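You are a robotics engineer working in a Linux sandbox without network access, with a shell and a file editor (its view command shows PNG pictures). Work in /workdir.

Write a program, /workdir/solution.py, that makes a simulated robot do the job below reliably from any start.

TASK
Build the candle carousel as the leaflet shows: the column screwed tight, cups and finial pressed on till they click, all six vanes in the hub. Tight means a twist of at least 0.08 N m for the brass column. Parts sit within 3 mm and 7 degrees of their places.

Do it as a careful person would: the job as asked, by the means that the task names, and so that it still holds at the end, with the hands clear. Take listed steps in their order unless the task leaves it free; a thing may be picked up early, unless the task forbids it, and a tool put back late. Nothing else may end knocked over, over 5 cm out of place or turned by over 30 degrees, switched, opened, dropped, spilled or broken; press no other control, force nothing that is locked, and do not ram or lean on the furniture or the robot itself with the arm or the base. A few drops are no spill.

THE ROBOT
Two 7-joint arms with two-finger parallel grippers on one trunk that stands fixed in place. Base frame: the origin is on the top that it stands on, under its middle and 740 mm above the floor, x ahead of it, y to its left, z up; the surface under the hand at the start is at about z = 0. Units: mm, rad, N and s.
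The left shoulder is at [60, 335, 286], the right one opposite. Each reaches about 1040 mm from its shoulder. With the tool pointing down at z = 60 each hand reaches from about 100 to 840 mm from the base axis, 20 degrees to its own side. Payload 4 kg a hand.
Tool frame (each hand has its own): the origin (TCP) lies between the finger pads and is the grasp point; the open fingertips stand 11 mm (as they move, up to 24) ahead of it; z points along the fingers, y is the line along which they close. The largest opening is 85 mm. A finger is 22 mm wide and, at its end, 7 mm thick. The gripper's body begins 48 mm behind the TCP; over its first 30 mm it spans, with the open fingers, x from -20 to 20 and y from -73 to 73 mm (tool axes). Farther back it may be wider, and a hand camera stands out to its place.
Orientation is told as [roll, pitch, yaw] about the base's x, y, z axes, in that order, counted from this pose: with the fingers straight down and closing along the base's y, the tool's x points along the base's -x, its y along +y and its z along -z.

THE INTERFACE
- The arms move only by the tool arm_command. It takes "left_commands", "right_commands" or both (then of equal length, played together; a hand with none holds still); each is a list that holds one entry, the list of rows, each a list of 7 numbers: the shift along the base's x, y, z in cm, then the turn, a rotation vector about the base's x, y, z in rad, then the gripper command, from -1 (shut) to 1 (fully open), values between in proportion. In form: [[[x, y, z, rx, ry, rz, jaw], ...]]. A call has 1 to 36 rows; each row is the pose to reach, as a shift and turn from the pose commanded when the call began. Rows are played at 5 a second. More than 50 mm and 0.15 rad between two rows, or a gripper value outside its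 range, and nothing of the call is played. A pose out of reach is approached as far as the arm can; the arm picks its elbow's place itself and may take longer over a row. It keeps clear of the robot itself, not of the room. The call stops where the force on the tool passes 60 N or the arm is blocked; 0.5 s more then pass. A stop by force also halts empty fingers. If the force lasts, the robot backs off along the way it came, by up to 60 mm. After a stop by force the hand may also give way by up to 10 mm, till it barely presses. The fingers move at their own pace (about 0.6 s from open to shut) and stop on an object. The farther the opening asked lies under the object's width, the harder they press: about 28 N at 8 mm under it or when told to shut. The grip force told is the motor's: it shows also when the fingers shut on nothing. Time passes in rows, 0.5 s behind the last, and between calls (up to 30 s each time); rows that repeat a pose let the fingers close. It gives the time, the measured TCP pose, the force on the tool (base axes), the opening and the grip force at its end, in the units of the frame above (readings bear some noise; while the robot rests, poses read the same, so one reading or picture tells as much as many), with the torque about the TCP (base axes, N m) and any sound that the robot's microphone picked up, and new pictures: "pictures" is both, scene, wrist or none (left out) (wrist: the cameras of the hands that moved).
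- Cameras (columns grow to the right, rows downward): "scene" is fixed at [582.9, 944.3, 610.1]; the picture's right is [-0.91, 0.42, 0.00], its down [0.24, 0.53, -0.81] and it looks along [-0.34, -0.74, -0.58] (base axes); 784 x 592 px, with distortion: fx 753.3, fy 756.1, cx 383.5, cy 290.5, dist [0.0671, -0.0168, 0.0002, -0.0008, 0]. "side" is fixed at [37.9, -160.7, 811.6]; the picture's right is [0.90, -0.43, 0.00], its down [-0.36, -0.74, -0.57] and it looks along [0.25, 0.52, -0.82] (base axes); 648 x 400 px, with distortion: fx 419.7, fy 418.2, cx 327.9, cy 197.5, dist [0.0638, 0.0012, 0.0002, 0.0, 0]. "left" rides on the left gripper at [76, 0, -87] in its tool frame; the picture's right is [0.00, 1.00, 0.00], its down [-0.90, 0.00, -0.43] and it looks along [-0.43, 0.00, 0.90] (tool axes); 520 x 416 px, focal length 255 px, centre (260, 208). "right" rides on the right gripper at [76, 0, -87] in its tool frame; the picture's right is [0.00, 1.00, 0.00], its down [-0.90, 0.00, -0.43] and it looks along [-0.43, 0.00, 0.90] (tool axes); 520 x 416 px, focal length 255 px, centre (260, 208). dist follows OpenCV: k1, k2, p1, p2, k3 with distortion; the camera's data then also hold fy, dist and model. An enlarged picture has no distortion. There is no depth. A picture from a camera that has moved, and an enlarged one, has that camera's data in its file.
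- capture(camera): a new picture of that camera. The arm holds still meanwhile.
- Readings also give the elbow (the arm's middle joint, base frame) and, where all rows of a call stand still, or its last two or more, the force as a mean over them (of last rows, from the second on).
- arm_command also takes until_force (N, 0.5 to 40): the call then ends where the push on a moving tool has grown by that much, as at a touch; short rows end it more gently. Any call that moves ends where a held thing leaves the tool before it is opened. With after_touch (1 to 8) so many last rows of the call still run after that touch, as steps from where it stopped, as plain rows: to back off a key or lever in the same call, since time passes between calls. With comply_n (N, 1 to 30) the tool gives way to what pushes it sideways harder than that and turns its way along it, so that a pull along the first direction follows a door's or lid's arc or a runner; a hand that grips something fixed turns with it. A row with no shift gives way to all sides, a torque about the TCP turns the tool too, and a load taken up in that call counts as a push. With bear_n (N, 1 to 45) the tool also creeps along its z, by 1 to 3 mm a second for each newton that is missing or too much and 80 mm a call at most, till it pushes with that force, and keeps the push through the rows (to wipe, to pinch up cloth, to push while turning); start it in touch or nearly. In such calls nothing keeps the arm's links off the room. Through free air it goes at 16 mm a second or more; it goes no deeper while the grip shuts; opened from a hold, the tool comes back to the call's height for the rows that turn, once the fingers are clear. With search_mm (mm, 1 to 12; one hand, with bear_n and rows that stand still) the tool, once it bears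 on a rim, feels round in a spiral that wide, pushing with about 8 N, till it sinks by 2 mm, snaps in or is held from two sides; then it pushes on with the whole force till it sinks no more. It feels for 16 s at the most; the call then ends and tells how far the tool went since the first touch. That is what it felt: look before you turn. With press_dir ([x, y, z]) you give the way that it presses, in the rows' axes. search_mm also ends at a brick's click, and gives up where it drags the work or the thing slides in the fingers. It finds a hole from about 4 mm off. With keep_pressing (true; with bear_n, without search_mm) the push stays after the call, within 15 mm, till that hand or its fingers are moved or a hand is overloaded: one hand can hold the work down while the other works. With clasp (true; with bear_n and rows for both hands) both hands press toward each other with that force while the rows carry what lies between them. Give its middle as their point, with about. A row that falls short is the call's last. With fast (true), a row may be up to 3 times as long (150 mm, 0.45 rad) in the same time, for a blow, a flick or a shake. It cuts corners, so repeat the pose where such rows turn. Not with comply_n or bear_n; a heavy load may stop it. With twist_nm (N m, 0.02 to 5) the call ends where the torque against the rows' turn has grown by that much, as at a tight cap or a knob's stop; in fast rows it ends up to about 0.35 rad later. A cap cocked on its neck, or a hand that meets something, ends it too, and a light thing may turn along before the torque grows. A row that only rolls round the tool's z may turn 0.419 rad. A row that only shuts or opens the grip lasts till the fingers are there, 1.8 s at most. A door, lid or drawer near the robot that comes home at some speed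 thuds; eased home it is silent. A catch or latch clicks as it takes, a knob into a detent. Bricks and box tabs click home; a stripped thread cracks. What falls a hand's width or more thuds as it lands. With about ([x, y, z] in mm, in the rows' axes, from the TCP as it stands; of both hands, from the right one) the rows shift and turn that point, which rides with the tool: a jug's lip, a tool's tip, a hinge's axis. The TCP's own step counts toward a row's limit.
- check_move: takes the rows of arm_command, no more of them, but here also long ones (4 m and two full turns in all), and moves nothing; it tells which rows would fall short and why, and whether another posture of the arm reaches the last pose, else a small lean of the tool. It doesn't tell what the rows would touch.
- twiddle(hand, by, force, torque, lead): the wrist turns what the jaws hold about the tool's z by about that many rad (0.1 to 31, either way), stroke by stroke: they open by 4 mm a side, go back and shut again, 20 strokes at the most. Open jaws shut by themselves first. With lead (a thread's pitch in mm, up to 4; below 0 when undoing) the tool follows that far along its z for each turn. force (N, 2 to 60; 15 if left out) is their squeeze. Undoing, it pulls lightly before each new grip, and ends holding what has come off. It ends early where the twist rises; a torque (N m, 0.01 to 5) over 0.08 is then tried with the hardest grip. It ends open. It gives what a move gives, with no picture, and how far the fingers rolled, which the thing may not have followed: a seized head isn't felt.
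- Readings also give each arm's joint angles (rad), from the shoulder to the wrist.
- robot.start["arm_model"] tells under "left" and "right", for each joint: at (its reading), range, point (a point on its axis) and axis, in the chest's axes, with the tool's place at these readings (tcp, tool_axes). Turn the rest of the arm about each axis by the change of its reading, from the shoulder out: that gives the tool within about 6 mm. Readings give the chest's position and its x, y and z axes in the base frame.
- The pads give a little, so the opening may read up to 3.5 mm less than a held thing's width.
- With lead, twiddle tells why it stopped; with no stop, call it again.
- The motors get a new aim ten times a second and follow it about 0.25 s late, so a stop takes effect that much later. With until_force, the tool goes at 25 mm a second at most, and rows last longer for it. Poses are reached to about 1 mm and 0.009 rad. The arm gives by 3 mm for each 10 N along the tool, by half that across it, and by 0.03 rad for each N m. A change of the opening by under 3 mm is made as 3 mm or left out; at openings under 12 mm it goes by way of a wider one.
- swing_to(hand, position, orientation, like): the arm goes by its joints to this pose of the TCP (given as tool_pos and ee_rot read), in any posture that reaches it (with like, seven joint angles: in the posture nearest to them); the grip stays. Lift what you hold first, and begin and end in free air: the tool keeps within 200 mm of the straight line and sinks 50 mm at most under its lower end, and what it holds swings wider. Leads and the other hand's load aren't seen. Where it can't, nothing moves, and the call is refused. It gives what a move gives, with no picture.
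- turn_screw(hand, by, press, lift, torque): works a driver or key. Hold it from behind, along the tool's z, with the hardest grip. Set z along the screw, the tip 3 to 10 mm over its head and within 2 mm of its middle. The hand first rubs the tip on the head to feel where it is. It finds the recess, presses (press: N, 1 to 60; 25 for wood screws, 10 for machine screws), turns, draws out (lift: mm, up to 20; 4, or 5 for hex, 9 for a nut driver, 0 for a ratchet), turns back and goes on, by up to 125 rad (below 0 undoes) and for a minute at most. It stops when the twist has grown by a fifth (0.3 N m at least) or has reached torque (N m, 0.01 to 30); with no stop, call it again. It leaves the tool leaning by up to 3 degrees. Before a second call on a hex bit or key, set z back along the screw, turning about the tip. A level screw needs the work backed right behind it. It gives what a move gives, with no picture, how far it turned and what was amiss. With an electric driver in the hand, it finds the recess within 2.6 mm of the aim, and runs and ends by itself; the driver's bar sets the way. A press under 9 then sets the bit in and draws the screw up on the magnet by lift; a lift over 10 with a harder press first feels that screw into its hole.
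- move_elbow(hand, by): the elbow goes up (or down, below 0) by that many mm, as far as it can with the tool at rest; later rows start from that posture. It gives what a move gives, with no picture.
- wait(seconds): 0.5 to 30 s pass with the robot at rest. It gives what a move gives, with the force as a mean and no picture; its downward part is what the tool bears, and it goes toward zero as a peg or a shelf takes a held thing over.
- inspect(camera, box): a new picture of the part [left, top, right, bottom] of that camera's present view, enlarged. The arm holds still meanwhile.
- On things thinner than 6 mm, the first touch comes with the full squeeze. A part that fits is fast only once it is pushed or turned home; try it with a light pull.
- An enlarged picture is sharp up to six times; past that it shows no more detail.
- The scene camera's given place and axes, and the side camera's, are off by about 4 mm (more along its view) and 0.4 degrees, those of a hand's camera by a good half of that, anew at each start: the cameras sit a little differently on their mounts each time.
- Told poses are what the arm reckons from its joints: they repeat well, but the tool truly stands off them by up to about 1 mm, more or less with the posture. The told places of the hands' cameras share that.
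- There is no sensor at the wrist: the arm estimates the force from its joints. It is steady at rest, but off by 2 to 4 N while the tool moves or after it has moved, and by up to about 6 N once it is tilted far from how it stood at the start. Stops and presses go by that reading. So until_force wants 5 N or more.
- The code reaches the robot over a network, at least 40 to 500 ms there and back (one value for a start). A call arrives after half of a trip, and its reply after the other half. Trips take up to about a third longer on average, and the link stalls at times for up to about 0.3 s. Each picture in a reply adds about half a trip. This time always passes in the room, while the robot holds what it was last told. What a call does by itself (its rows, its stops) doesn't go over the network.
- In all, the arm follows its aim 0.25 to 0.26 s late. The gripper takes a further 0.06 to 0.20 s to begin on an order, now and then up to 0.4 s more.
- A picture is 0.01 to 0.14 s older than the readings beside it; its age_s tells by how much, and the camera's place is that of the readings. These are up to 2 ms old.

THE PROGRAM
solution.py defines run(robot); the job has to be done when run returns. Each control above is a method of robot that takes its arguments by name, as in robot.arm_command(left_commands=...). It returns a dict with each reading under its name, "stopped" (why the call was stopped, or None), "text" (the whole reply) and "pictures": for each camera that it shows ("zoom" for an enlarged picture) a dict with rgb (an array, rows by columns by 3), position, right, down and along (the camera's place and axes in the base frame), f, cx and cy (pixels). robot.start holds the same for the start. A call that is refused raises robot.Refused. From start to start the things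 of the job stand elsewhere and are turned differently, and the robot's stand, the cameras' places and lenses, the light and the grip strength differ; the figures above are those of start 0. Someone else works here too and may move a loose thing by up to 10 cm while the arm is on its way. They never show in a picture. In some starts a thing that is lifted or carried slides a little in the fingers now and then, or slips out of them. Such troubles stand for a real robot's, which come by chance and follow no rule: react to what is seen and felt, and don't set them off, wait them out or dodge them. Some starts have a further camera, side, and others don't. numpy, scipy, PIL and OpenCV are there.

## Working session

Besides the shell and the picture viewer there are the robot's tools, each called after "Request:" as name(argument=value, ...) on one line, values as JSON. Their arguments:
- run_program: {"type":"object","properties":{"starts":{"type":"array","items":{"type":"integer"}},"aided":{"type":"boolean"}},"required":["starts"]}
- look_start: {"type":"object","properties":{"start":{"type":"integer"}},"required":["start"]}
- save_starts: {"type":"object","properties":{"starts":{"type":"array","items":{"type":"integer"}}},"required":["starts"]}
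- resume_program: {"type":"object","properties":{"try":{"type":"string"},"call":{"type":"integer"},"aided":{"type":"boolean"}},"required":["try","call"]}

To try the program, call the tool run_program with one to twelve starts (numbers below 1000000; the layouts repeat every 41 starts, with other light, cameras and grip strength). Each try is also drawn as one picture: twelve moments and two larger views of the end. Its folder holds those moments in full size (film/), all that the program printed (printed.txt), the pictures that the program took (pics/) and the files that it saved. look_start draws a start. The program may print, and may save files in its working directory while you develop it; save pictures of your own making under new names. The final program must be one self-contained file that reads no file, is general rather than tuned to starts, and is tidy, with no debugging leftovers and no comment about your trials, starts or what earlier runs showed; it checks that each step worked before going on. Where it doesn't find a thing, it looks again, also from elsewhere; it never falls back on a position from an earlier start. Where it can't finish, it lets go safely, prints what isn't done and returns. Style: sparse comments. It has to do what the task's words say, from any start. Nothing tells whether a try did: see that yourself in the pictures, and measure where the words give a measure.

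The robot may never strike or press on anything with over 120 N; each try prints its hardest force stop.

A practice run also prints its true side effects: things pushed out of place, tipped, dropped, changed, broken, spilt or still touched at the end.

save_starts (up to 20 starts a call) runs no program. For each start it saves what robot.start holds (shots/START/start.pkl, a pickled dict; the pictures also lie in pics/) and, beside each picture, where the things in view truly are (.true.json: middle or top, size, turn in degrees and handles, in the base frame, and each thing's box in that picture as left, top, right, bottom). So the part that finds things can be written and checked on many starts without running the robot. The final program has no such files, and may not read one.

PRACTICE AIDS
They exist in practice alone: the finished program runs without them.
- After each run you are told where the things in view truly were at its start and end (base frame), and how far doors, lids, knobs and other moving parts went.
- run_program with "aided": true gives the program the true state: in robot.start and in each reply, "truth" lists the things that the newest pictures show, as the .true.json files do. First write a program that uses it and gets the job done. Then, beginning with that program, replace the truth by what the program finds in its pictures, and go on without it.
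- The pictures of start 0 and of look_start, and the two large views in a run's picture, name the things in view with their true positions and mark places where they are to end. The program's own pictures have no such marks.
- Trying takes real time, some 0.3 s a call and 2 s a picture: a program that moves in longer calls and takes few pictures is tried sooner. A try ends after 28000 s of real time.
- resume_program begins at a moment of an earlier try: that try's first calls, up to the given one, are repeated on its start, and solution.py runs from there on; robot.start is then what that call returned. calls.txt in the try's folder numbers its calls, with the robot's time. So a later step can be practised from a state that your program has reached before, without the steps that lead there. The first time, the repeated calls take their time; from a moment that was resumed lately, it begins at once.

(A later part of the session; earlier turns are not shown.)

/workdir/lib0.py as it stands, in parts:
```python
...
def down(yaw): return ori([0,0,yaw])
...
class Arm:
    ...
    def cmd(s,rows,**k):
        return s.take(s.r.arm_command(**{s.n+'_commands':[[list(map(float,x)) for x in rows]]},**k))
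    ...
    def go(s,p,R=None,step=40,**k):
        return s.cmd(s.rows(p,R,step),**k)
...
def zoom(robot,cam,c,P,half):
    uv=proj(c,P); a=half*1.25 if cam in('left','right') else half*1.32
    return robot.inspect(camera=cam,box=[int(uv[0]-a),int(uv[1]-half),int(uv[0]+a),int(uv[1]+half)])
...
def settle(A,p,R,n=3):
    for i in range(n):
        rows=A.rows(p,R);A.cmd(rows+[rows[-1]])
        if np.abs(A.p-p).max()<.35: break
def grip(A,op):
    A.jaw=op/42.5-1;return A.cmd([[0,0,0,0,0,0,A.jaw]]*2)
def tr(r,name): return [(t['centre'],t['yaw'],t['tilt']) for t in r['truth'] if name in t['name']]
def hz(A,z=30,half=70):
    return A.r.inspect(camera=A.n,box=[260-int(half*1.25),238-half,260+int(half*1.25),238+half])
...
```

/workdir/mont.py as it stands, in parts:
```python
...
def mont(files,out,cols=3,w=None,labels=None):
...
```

View /workdir/tmp/m1.png

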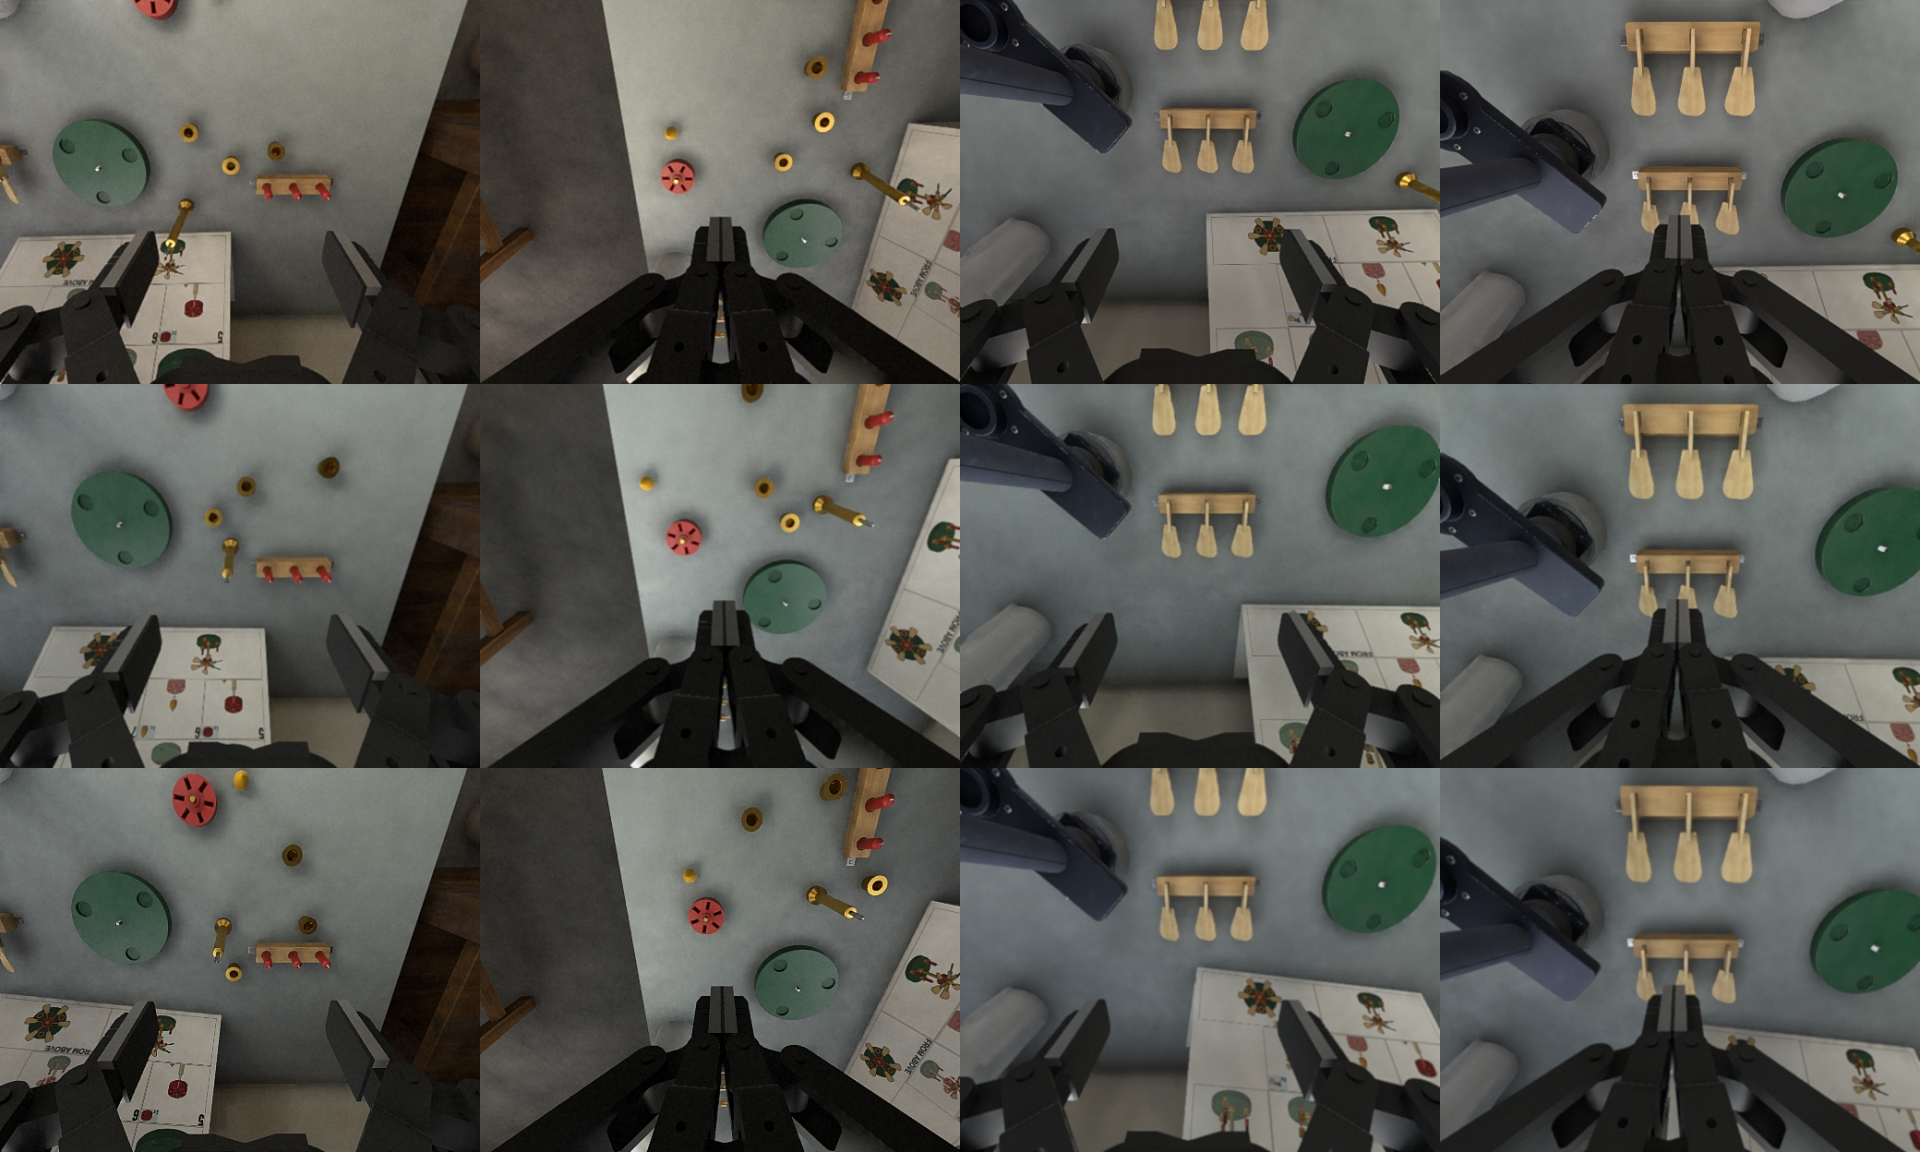

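View /workdir/tmp/m2.png

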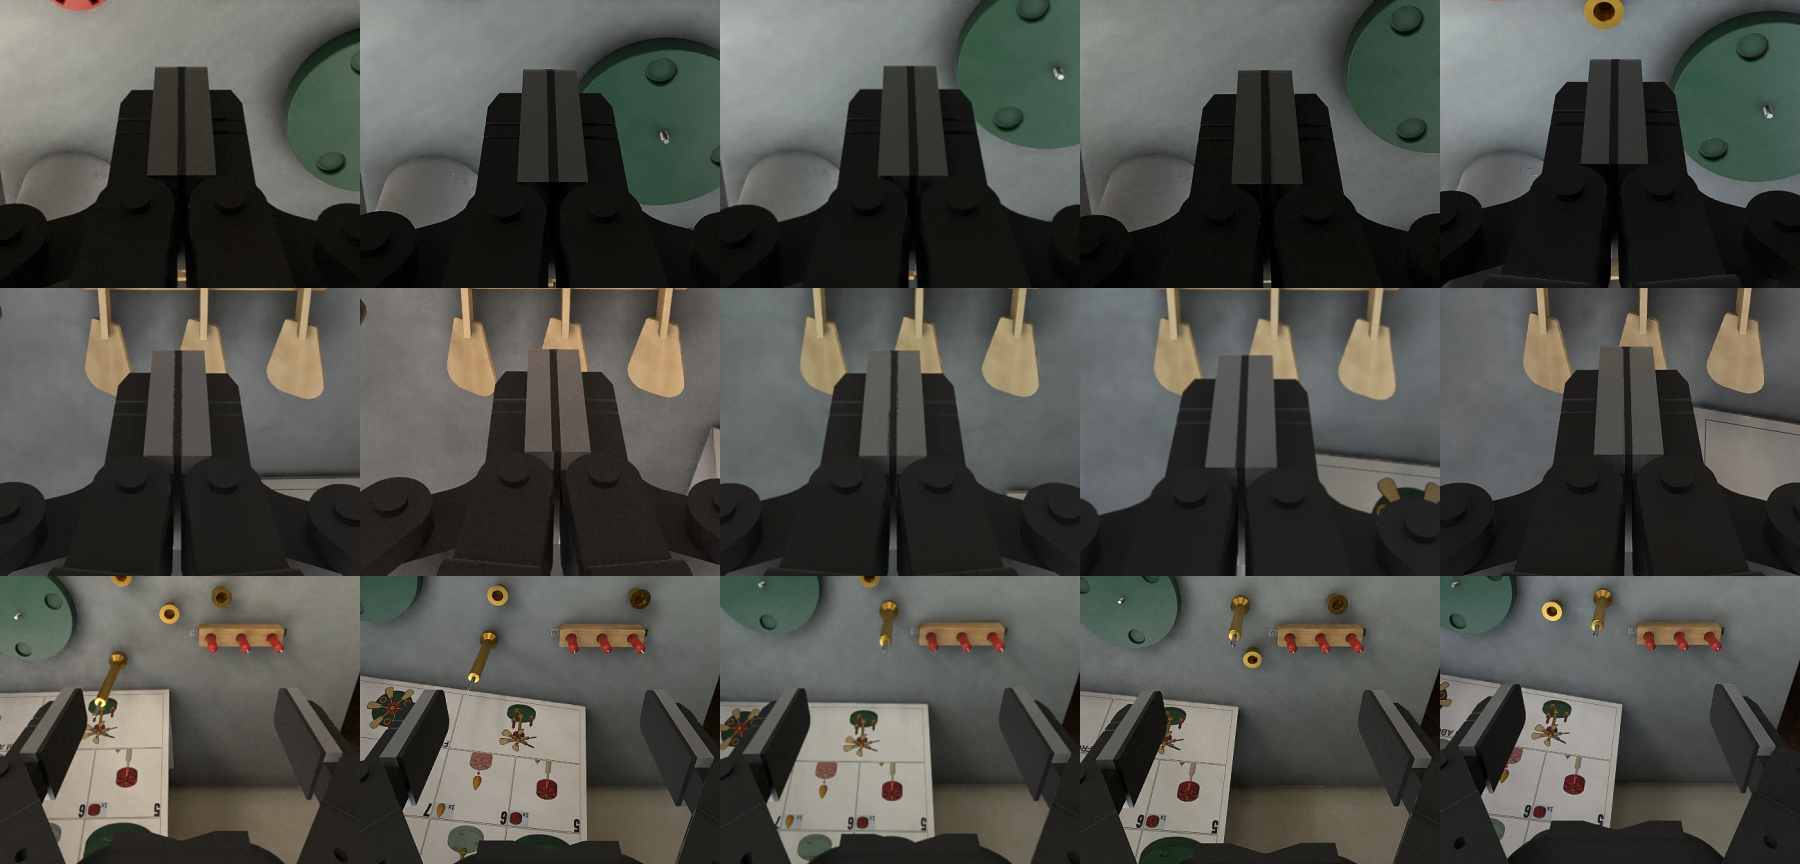

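```bash
cd /workdir; grep -n twiddle runs/009_start0/calls.txt | head -3; cat lib0.py > solution.py; cat >> solution.py <<'E'
def brief(A,tag=''):
    r=A.last;n=A.n
    extra={k:v for k,v in r.items() if k not in('text','pictures','truth','stopped') and not k.startswith(('left_','right_','chest','clock','stopped')) and 'joints allow' not in k}
    print(tag,'t',r['clock'],A.p,'F',A.F,'op',A.op,r[n+'_grip_force'],(r['stopped'] or '')[:60],extra)
def run(robot):
    L=Arm(robot,'left');Rr=Arm(robot,'right');L.jaw=22/42.5-1;Rr.jaw=-1
    sc=pickle.load(open('/workdir/shots/0/start.pkl','rb'))['pictures']['scene']
    out={}
    def T(name): return tr(robot.capture(camera='scene'),name)
    def snap(n,A,P=None):
        out[n]=(hz(A)['pictures']['zoom'],A.p,A.R,A.op)
        if P is not None:
            z=zoom(robot,'scene',sc,np.array(P)+[-5,-5,0],45);out[n+'_s']=z['pictures']['zoom']
        pickle.dump(out,open('views.pkl','wb'))
    def dn(A,mm,f,step=1.):
        n=min(36,int(mm/step));A.cmd([[0,0,-.1*step*k,0,0,0,A.jaw] for k in range(1,n+1)],until_force=f);brief(A,f'  down{f}')
    def turn(A,p,y0,y1):
        n=int(abs(y1-y0)/2.5)+1
        for k in range(1,n+1): A.go(p,down(y0+(y1-y0)*k/n))
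    Rr.go(Rr.p+[-10,-15,60]);Rr.go((150,20,280),down(0))
    print(L.q)
    y=np.arctan2(-L.R[1,0],-L.R[0,0]);y=y-2*np.pi if y>0 else y
    turn(L,L.p,y,-2.4)
    grip(L,0);L.go(L.p+[0,0,5]);b=T('base')[0];print(b)
    dy=np.radians(-105-b[1]);L.go((330,250,L.p[2]),down(-2.4+dy));dn(L,10,6);grip(L,30);L.go(L.p+[0,0,90])
    b=T('base')[0];print(b);B=np.array(b[0])*[1,1,0]
    S=[B+56.8*np.array([np.cos(a),np.sin(a),0]) for a in np.radians(b[1]-29.5+np.array([0,120,240]))]
    yl=-2.4+dy
    def goto(A,p,y0,y1,z=215):
        A.go((*A.p[:2],z));turn(A,(p[0],p[1],z),y0,y1);settle(A,p,down(y1),2);return y1
    # cup into the socket at about +105 deg; camera outward, diagonal
    s=S[2];ys=np.radians(b[1]-29.5+240+180+40)-2*np.pi
    print(s,ys)
    L.jaw=0;yl=goto(L,(409,347,37),yl,-1.5);grip(L,0);brief(L,'cup held')
    yl=goto(L,s+[0,0,20+37+8],yl,ys);snap('cup',L,s+[0,0,30])
    dn(L,20,6);dn(L,6,12,.5);dn(L,8,20,.5);dn(L,8,28,.5);grip(L,40);brief(L);print(T('cup'))
    L.go(L.p+[0,0,40]);snap('cup_in',L,s+[0,0,30])
    L.jaw=-.3;yl=goto(L,(555,421,56),yl,-.785);grip(L,0);brief(L,'candle held')
    yl=goto(L,s+[0,0,38+51+8],yl,ys);snap('can',L,s+[0,0,50])
    dn(L,32,6);dn(L,6,12,.5);grip(L,28);print(T('candle'))
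    L.jaw=1;yl=goto(L,(255,508,26),yl,-2.0);grip(L,0);brief(L,'hub held')
    yl=goto(L,B+[0,0,161+26+10],yl,-2.4);snap('hub',L,B+[0,0,165])
    dn(L,36,6);grip(L,75);L.go(L.p+[0,0,40]);print(T('hub'))
    L.jaw=0;yl=goto(L,(352,463,26),yl,-2.4,240);grip(L,0);brief(L,'fin held')
    yl=goto(L,B+[0,0,178+26+8],yl,-2.4,240);snap('fin',L,B+[0,0,180])
    dn(L,20,6);dn(L,6,12,.5);dn(L,8,20,.5);grip(L,36);L.go(L.p+[0,0,40]);print(T('fin'),T('hub'))
    L.go((350,520,330))
    Rr.jaw=-.7
    yr=goto(Rr,(185.5,118.5,95),0,-3.927,240);snap('vane_pre',Rr)
    settle(Rr,(185.5,118.5,52),down(yr));grip(Rr,0);brief(Rr,'vane held');snap('vane_held',Rr)
    Rr.go(Rr.p+[0,0,30]);snap('vane_up',Rr,Rr.p+[20,-20,-25])
    h=T('hub')[0];print(h)
    a=np.radians(h[1]);a=(a+np.radians(45+30))%np.radians(60)-np.radians(45+30)
    P=np.array([*h[0][:2],0])+26*np.array([np.cos(a),np.sin(a),0])
    yr=goto(Rr,P+[0,0,h[0][2]+4.5+47+8],yr,a-np.pi,250);snap('vane_hov',Rr,P+[0,0,180])
    dn(Rr,30,6);dn(Rr,6,12,.5);snap('vane_in',Rr,P+[0,0,180]);grip(Rr,10);brief(Rr);Rr.go(Rr.p+[0,0,40]);print(T('vane'),T('hub'));snap('vane_done',Rr,P+[0,0,180])
    robot.wait(seconds=10);print(T('hub'))
E
```

```text
23:23 104.2 s twiddle
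25:25 153.8 s twiddle
27:27 233.2 s twiddle
```

```bash
cd /workdir; ls; cat lib0.py; echo ------; sed -n '/^def run/,$p' solution.py | head -250; wc -l solution.py; nproc; free -g
```

```text
geo.py
lib0.py
mont.py
pics
runs
shots
solution.py
start0
t_base.py
t_hand.py
t_shapes.py
tmp
import numpy as np, cv2, time, pickle
from scipy.spatial.transform import Rotation as Rot
R0=np.diag([-1.,1,-1])
def ori(rpy): return Rot.from_euler('xyz',rpy).as_matrix()@R0
def down(yaw): return ori([0,0,yaw])
def rotvec(R): return Rot.from_matrix(R).as_rotvec()
class Arm:
    def __init__(s,robot,name):
        s.r=robot;s.n=name;s.jaw=1.;s.take(robot.start)
    def take(s,r):
        if s.n+'_tool_pos' in r:
            s.p=np.array(r[s.n+'_tool_pos']);s.R=ori(r[s.n+'_ee_rot']);s.q=r[s.n+'_joint angles'];s.F=np.array(r[s.n+'_ft_force']);s.op=r[s.n+'_opening']
        s.last=r
        return r
    def cmd(s,rows,**k):
        return s.take(s.r.arm_command(**{s.n+'_commands':[[list(map(float,x)) for x in rows]]},**k))
    def rows(s,p,R=None,step=40,ang=.14):
        d=np.array(p)-s.p; w=rotvec(R@s.R.T) if R is not None else np.zeros(3)
        n=int(max(1,np.ceil(np.linalg.norm(d)/step),np.ceil(np.linalg.norm(w)/ang)))
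        return [[*(d*k/n/10),*(w*k/n),s.jaw] for k in range(1,n+1)]
    def go(s,p,R=None,step=40,**k):
        return s.cmd(s.rows(p,R,step),**k)
    def check(s,*pts):
        rows=[[*((np.array(p)-s.p)/10),*rotvec(R@s.R.T),s.jaw] for p,R in pts]
        return s.r.check_move(**{s.n+'_commands':[[list(map(float,x)) for x in rows]]})
def proj(c,P):
    d=np.asarray(P,float)-c['position']
    z=d@c['along']
    return np.stack([c['cx']+c['f']*(d@c['right'])/z,c['cy']+c.get('fy',c['f'])*(d@c['down'])/z],-1)
def zoom(robot,cam,c,P,half):
    uv=proj(c,P); a=half*1.25 if cam in('left','right') else half*1.32
    return robot.inspect(camera=cam,box=[int(uv[0]-a),int(uv[1]-half),int(uv[0]+a),int(uv[1]+half)])
def brief(A,tag=''):
    r=A.last;n=A.n
    extra={k:v for k,v in r.items() if k not in('text','pictures','truth','stopped') and not k.startswith(('left_','right_','chest','clock')) and 'joints allow' not in k}
    print(tag,'t',r['clock'],'p',A.p,'rot',r[n+'_ee_rot'],'F',A.F,'T',r[n+'_wrist_torque'],'op',A.op,r[n+'_grip_force'],r['stopped'],extra)
def settle(A,p,R,n=3):
    for i in range(n):
        rows=A.rows(p,R);A.cmd(rows+[rows[-1]])
        if np.abs(A.p-p).max()<.35: break
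def grip(A,op):
    A.jaw=op/42.5-1;return A.cmd([[0,0,0,0,0,0,A.jaw]]*2)
def tr(r,name): return [(t['centre'],t['yaw'],t['tilt']) for t in r['truth'] if name in t['name']]
def hz(A,z=30,half=70):
    return A.r.inspect(camera=A.n,box=[260-int(half*1.25),238-half,260+int(half*1.25),238+half])
def lean(yaw,a): return down(yaw)@Rot.from_rotvec([0,a,0]).as_matrix()
------
def run(robot):
    L=Arm(robot,'left');Rr=Arm(robot,'right');L.jaw=22/42.5-1;Rr.jaw=-1
    sc=pickle.load(open('/workdir/shots/0/start.pkl','rb'))['pictures']['scene']
    out={}
    def T(name): return tr(robot.capture(camera='scene'),name)
    def snap(n,A,P=None):
        out[n]=(hz(A)['pictures']['zoom'],A.p,A.R,A.op)
        if P is not None:
            z=zoom(robot,'scene',sc,np.array(P)+[-5,-5,0],45);out[n+'_s']=z['pictures']['zoom']
        pickle.dump(out,open('views.pkl','wb'))
    def dn(A,mm,f,step=1.):
        n=min(36,int(mm/step));A.cmd([[0,0,-.1*step*k,0,0,0,A.jaw] for k in range(1,n+1)],until_force=f);brief(A,f'  down{f}')
    def turn(A,p,y0,y1):
        n=int(abs(y1-y0)/2.5)+1
        for k in range(1,n+1): A.go(p,down(y0+(y1-y0)*k/n))
    Rr.go(Rr.p+[-10,-15,60]);Rr.go((150,20,280),down(0))
    print(L.q)
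    y=np.arctan2(-L.R[1,0],-L.R[0,0]);y=y-2*np.pi if y>0 else y
    turn(L,L.p,y,-2.4)
    grip(L,0);L.go(L.p+[0,0,5]);b=T('base')[0];print(b)
    dy=np.radians(-105-b[1]);L.go((330,250,L.p[2]),down(-2.4+dy));dn(L,10,6);grip(L,30);L.go(L.p+[0,0,90])
    b=T('base')[0];print(b);B=np.array(b[0])*[1,1,0]
    S=[B+56.8*np.array([np.cos(a),np.sin(a),0]) for a in np.radians(b[1]-29.5+np.array([0,120,240]))]
    yl=-2.4+dy
    def goto(A,p,y0,y1,z=215):
        A.go((*A.p[:2],z));turn(A,(p[0],p[1],z),y0,y1);settle(A,p,down(y1),2);return y1
    # cup into the socket at about +105 deg; camera outward, diagonal
    s=S[2];ys=np.radians(b[1]-29.5+240+180+40)-2*np.pi
    print(s,ys)
    L.jaw=0;yl=goto(L,(409,347,37),yl,-1.5);grip(L,0);brief(L,'cup held')
    yl=goto(L,s+[0,0,20+37+8],yl,ys);snap('cup',L,s+[0,0,30])
    dn(L,20,6);dn(L,6,12,.5);dn(L,8,20,.5);dn(L,8,28,.5);grip(L,40);brief(L);print(T('cup'))
    L.go(L.p+[0,0,40]);snap('cup_in',L,s+[0,0,30])
    L.jaw=-.3;yl=goto(L,(555,421,56),yl,-.785);grip(L,0);brief(L,'candle held')
    yl=goto(L,s+[0,0,38+51+8],yl,ys);snap('can',L,s+[0,0,50])
    dn(L,32,6);dn(L,6,12,.5);grip(L,28);print(T('candle'))
    L.jaw=1;yl=goto(L,(255,508,26),yl,-2.0);grip(L,0);brief(L,'hub held')
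    yl=goto(L,B+[0,0,161+26+10],yl,-2.4);snap('hub',L,B+[0,0,165])
    dn(L,36,6);grip(L,75);L.go(L.p+[0,0,40]);print(T('hub'))
    L.jaw=0;yl=goto(L,(352,463,26),yl,-2.4,240);grip(L,0);brief(L,'fin held')
    yl=goto(L,B+[0,0,178+26+8],yl,-2.4,240);snap('fin',L,B+[0,0,180])
    dn(L,20,6);dn(L,6,12,.5);dn(L,8,20,.5);grip(L,36);L.go(L.p+[0,0,40]);print(T('fin'),T('hub'))
    L.go((350,520,330))
    Rr.jaw=-.7
    yr=goto(Rr,(185.5,118.5,95),0,-3.927,240);snap('vane_pre',Rr)
    settle(Rr,(185.5,118.5,52),down(yr));grip(Rr,0);brief(Rr,'vane held');snap('vane_held',Rr)
    Rr.go(Rr.p+[0,0,30]);snap('vane_up',Rr,Rr.p+[20,-20,-25])
    h=T('hub')[0];print(h)
    a=np.radians(h[1]);a=(a+np.radians(45+30))%np.radians(60)-np.radians(45+30)
    P=np.array([*h[0][:2],0])+26*np.array([np.cos(a),np.sin(a),0])
    yr=goto(Rr,P+[0,0,h[0][2]+4.5+47+8],yr,a-np.pi,250);snap('vane_hov',Rr,P+[0,0,180])
    dn(Rr,30,6);dn(Rr,6,12,.5);snap('vane_in',Rr,P+[0,0,180]);grip(Rr,10);brief(Rr);Rr.go(Rr.p+[0,0,40]);print(T('vane'),T('hub'));snap('vane_done',Rr,P+[0,0,180])
    robot.wait(seconds=10);print(T('hub'))
103 solution.py
2
               total        used        free      shared  buff/cache   available
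Mem:               3           0           3           0           0           3
Swap:              0           0           0
```

Request:
resume_program(try="009_start0", call=25, aided=true)

```text
start 0: the program ran to its end; ended at 357 s after 113 calls; force stops 0; side effects: none; picture: runs/011_start0/film.png
truly, at the start (base frame, mm): carousel base middle [274.0, 264.0, 15.0], turned -153.0 degrees; chime candle middle [587.0, 453.0, 36.0], turned -135.0 degrees; chime candle middle [555.0, 421.0, 36.0], turned -135.0 degrees; chime candle middle [523.0, 389.0, 36.0], turned -135.0 degrees; fan hub middle [255.0, 508.0, 18.0], turned -108.0 degrees; fan vane middle [90.0, 215.0, 24.0], turned -45.0 degrees; fan vane middle [51.0, 176.0, 24.0], turned -45.0 degrees; fan vane middle [12.0, 137.0, 24.0], turned -45.0 degrees; fan vane middle [206.0, 98.0, 24.0], turned -45.0 degrees; fan vane middle [167.0, 59.0, 24.0], turned -45.0 degrees; fan vane middle [128.0, 20.0, 24.0], turned -45.0 degrees; brass column middle [440.0, 301.0, 71.0], turned -125.0 degrees; brass cup middle [401.0, 434.0, 12.0], turned -112.0 degrees; brass cup middle [409.0, 347.0, 12.0], turned -136.0 degrees; brass cup middle [461.0, 448.0, 12.0], turned -152.0 degrees; flame finial middle [352.0, 463.0, 16.0], turned -121.0 degrees
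truly, at the end (base frame, mm): carousel base middle [330.0, 253.0, 15.0], turned -104.0 degrees; chime candle middle [587.0, 453.0, 36.0], turned -135.0 degrees; chime candle middle [315.0, 307.0, 55.0], turned -123.0 degrees; chime candle middle [523.0, 389.0, 36.0], turned -135.0 degrees; fan hub middle [330.0, 253.0, 157.0], turned -128.0 degrees; fan vane middle [90.0, 215.0, 24.0], turned -45.0 degrees; fan vane middle [51.0, 176.0, 24.0], turned -45.0 degrees; fan vane middle [12.0, 137.0, 24.0], turned -45.0 degrees; fan vane middle [351.0, 201.0, 158.0], turned -68.0 degrees; fan vane middle [167.0, 59.0, 24.0], turned -45.0 degrees; fan vane middle [128.0, 20.0, 24.0], turned -45.0 degrees; brass column middle [330.0, 253.0, 91.0], turned -166.0 degrees; brass cup middle [401.0, 434.0, 12.0], turned -112.0 degrees; brass cup middle [314.0, 307.0, 28.0], turned -77.0 degrees; brass cup middle [461.0, 448.0, 12.0], turned -152.0 degrees; flame finial middle [331.0, 251.0, 183.0], turned -113.0 degrees
30.5 250.3 124.5] F [-2.2  0.  -4.2] op 13.6 27.4 stopped in row 8 (left hand): the force on the tool changed  {}
([330.0, 252.0, 15.0], -104.0, 0)
[313.86792842 306.46096094   0.        ] -0.5846852994181004
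cup held t 183.3 [410.  347.2  37.5] F [-1.8 -1.   1.6] op 27.2 27.7  {}
  down6 t 194.4 [314.  306.7  55.5] F [-1.8 -0.4 -1.5] op 27.2 27.6 stopped in row 12 (left hand): the force on the tool changed {}
  down12 t 197.6 [314.4 306.9  53.4] F [-3.4  0.5  7.6] op 27.2 27.4  {}
  down20 t 201.6 [314.6 306.8  46.7] F [-2.4 -0.2 11.5] op 26.8 26.7  {}
  down28 t 205.6 [314.6 306.7  43.6] F [-2.7 -0.7 28. ] op 26.4 26.9  {}
 t 208.0 [314.4 306.7  43.8] F [-1.6  0.3 -0.5] op 40.0 0.0  {}
[([401.0, 434.0, 12.0], -112.0, 0), ([314.0, 307.0, 28.0], -79.0, 0), ([461.0, 448.0, 12.0], -152.0, 0)]
candle held t 218.9 [554.8 421.6  56.6] F [-1.4 -0.6 -0.8] op 12.8 27.5  {}
  down6 t 232.4 [313.7 306.6  75.7] F [-1.6 -0.4  1.2] op 12.8 27.8 stopped in row 25 (left hand): the force on the tool changed {}
  down12 t 235.4 [313.9 306.6  75.7] F [-1.5 -0.4  1.4] op 12.8 27.2 stopped in row 11 (left hand): the force on the tool changed {}
[([587.0, 453.0, 36.0], -135.0, 0), ([315.0, 306.0, 55.0], -123.0, 0), ([523.0, 389.0, 36.0], -135.0, 0)]
hub held t 247.5 [254.5 507.8  26. ] F [-0.8  0.  -0.8] op 55.5 27.7  {}
  down6 t 262.9 [329.6 252.3 165.1] F [-1.4 -1.   0.2] op 55.5 27.3 stopped in row 35 (left hand): the force on the tool changed {}
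[([330.0, 253.0, 157.0], -131.0, 0)]
fin held t 274.3 [352.6 462.8  26.1] F [-0.7 -1.2 -0.6] op 19.2 27.6  {}
  down6 t 286.5 [330.3 252.5 196.8] F [-1.2 -1.2 -0.7] op 19.6 28.0 stopped in row 20 (left hand): the force on the tool changed {}
  down12 t 289.6 [330.2 251.2 192.6] F [-0.7 -1.3  2.9] op 19.6 27.4  {}
  down20 t 293.6 [330.6 252.  187.5] F [-0.7 -0.4 11.2] op 19.6 27.9  {}
[([330.0, 251.0, 183.0], -116.0, 2)] [([330.0, 252.0, 157.0], -131.0, 2)]
vane held t 318.6 [185.8 118.5  51.7] F [-0.9  0.9  0.7] op 4.0 24.3  {}
([330.0, 252.0, 157.0], -131.0, 2)
  down6 t 336.8 [339.1 227.6 187.9] F [0.7 0.5 2.6] op 4.0 24.0  {}
  down12 t 340.0 [339.6 227.7 187.4] F [ 0.2 -1.5 10.4] op 4.0 24.4  {}
 t 343.0 [339.7 227.6 187.6] F [0.8 0.1 0.1] op 10.0 0.0  {}
[([90.0, 215.0, 24.0], -45.0, 2), ([51.0, 176.0, 24.0], -45.0, 2), ([12.0, 137.0, 24.0], -45.0, 2), ([351.0, 201.0, 158.0], -68.0, 5), ([167.0, 59.0, 24.0], -45.0, 2), ([128.0, 20.0, 24.0], -45.0, 2)] [([330.0, 253.0, 157.0], -128.0, 3)]
[([330.0, 253.0, 157.0], -128.0, 3)]
```

```bash
cd /workdir; head -c 1800 runs/011_start0/printed.txt; echo; grep -i -E "click|sound" -r runs/011_start0/*.txt | head; ls runs/011_start0; tail -30 runs/011_start0/calls.txt | cut -c1-200
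```

```text
[-0.565, 0.297, -1.03, 2.428, 0.473, 0.616, 0.569]
([275.0, 268.0, 18.0], -152.0, 0)
  down6 t 170.1 [330.5 250.3 124.5] F [-2.2  0.  -4.2] op 13.6 27.4 stopped in row 8 (left hand): the force on the tool changed  {}
([330.0, 252.0, 15.0], -104.0, 0)
[313.86792842 306.46096094   0.        ] -0.5846852994181004
cup held t 183.3 [410.  347.2  37.5] F [-1.8 -1.   1.6] op 27.2 27.7  {}
  down6 t 194.4 [314.  306.7  55.5] F [-1.8 -0.4 -1.5] op 27.2 27.6 stopped in row 12 (left hand): the force on the tool changed {}
  down12 t 197.6 [314.4 306.9  53.4] F [-3.4  0.5  7.6] op 27.2 27.4  {}
  down20 t 201.6 [314.6 306.8  46.7] F [-2.4 -0.2 11.5] op 26.8 26.7  {}
  down28 t 205.6 [314.6 306.7  43.6] F [-2.7 -0.7 28. ] op 26.4 26.9  {}
 t 208.0 [314.4 306.7  43.8] F [-1.6  0.3 -0.5] op 40.0 0.0  {}
[([401.0, 434.0, 12.0], -112.0, 0), ([314.0, 307.0, 28.0], -79.0, 0), ([461.0, 448.0, 12.0], -152.0, 0)]
candle held t 218.9 [554.8 421.6  56.6] F [-1.4 -0.6 -0.8] op 12.8 27.5  {}
  down6 t 232.4 [313.7 306.6  75.7] F [-1.6 -0.4  1.2] op 12.8 27.8 stopped in row 25 (left hand): the force on the tool changed {}
  down12 t 235.4 [313.9 306.6  75.7] F [-1.5 -0.4  1.4] op 12.8 27.2 stopped in row 11 (left hand): the force on the tool changed {}
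[([587.0, 453.0, 36.0], -135.0, 0), ([315.0, 306.0, 55.0], -123.0, 0), ([523.0, 389.0, 36.0], -135.0, 0)]
hub held t 247.5 [254.5 507.8  26. ] F [-0.8  0.  -0.8] op 55.5 27.7  {}
  down6 t 262.9 [329.6 252.3 165.1] F [-1.4 -1.   0.2] op 55.5 27.3 stopped in row 35 (left hand): the force on the tool changed {}
[([330.0, 253.0, 157.0], -131.0, 0)]
fin held t 274.3 [352.6 462.8  26.1] F [-0.7 -1.2 -0.6] op 19.2 27.6  {}
  down6 t 286.5 [330.3 252.5 196.8] F [-1.2 -1.2 -0.7] op 19.6 28.0 stopped in row 20 (left hand): the force on the tool changed {}
 
calls.txt
film
film.png
pics
printed.txt
solution.py
views.pkl
109 311.8 s arm_command
110 313.0 s arm_command
111 313.2 s inspect
112 314.8 s arm_command
113 316.0 s arm_command
114 317.2 s arm_command
115 318.6 s arm_command
116 318.9 s inspect
117 320.1 s arm_command
118 320.4 s inspect
119 320.8 s inspect
120 321.2 s capture
121 323.2 s arm_command
122 325.9 s arm_command
123 327.9 s arm_command
124 329.1 s arm_command
125 329.4 s inspect
126 329.8 s inspect
127 336.8 s arm_command
128 340.0 s arm_command
129 340.3 s inspect
130 340.7 s inspect
131 343.0 s arm_command
132 344.2 s arm_command
133 344.5 s capture
134 344.9 s capture
135 345.3 s inspect
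136 345.8 s inspect
137 356.7 s wait
138 357.0 s capture
```

View /workdir/runs/011_start0/film.png

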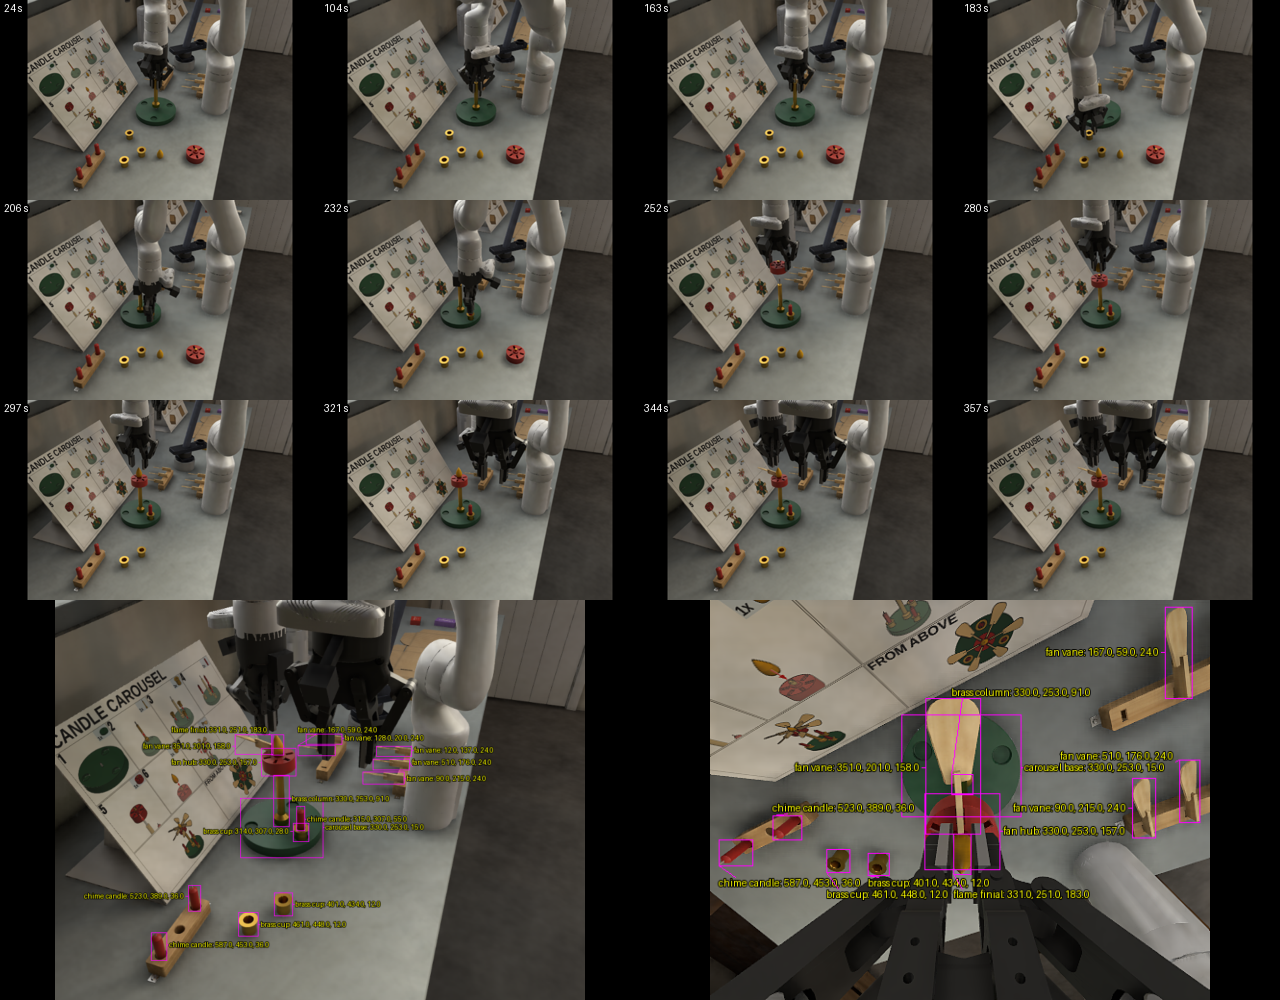

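```bash
cd /workdir; cat mont.py; python3 -c "
import pickle,cv2
from mont import mont
v=pickle.load(open('runs/011_start0/views.pkl','rb'))
print(list(v))
ims=[];lab=[]
for k in ['cup','cup_in','can','hub','fin','vane_pre','vane_held','vane_up','vane_hov','vane_in','vane_done']:
    ims.append(v[k][0]['rgb']);lab.append(k)
mont(ims,'tmp/m1.png',4,390,lab)
ims=[];lab=[]
for k in v:
    if k.endswith('_s'): ims.append(v[k]['rgb']);lab.append(k)
mont(ims,'tmp/m2.png',3,480,lab)
"
```

```text
import sys,cv2,numpy as np
def mont(files,out,cols=3,w=None,labels=None):
    ims=[]
    for i,f in enumerate(files):
        im=cv2.imread(f) if isinstance(f,str) else f.copy()
        if im is None: continue
        if w: im=cv2.resize(im,(w,int(im.shape[0]*w/im.shape[1])),interpolation=cv2.INTER_AREA if w<im.shape[1] else cv2.INTER_CUBIC)
        l=labels[i] if labels else (f[-28:] if isinstance(f,str) else '')
        cv2.putText(im,l,(4,14),0,0.45,(0,255,255),1)
        ims.append(im)
    H=max(i.shape[0] for i in ims);W=max(i.shape[1] for i in ims)
    rows=(len(ims)+cols-1)//cols
    o=np.zeros((rows*H,cols*W,3),np.uint8)
    for k,i in enumerate(ims): o[k//cols*H:k//cols*H+i.shape[0],k%cols*W:k%cols*W+i.shape[1]]=i
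    cv2.imwrite(out,o)
if __name__=='__main__':
    mont(sys.argv[4:],sys.argv[1],int(sys.argv[2]),int(sys.argv[3]) or None)
['cup', 'cup_s', 'cup_in', 'cup_in_s', 'can', 'can_s', 'hub', 'hub_s', 'fin', 'fin_s', 'vane_pre', 'vane_held', 'vane_up', 'vane_up_s', 'vane_hov', 'vane_hov_s', 'vane_in', 'vane_in_s', 'vane_done', 'vane_done_s']
```

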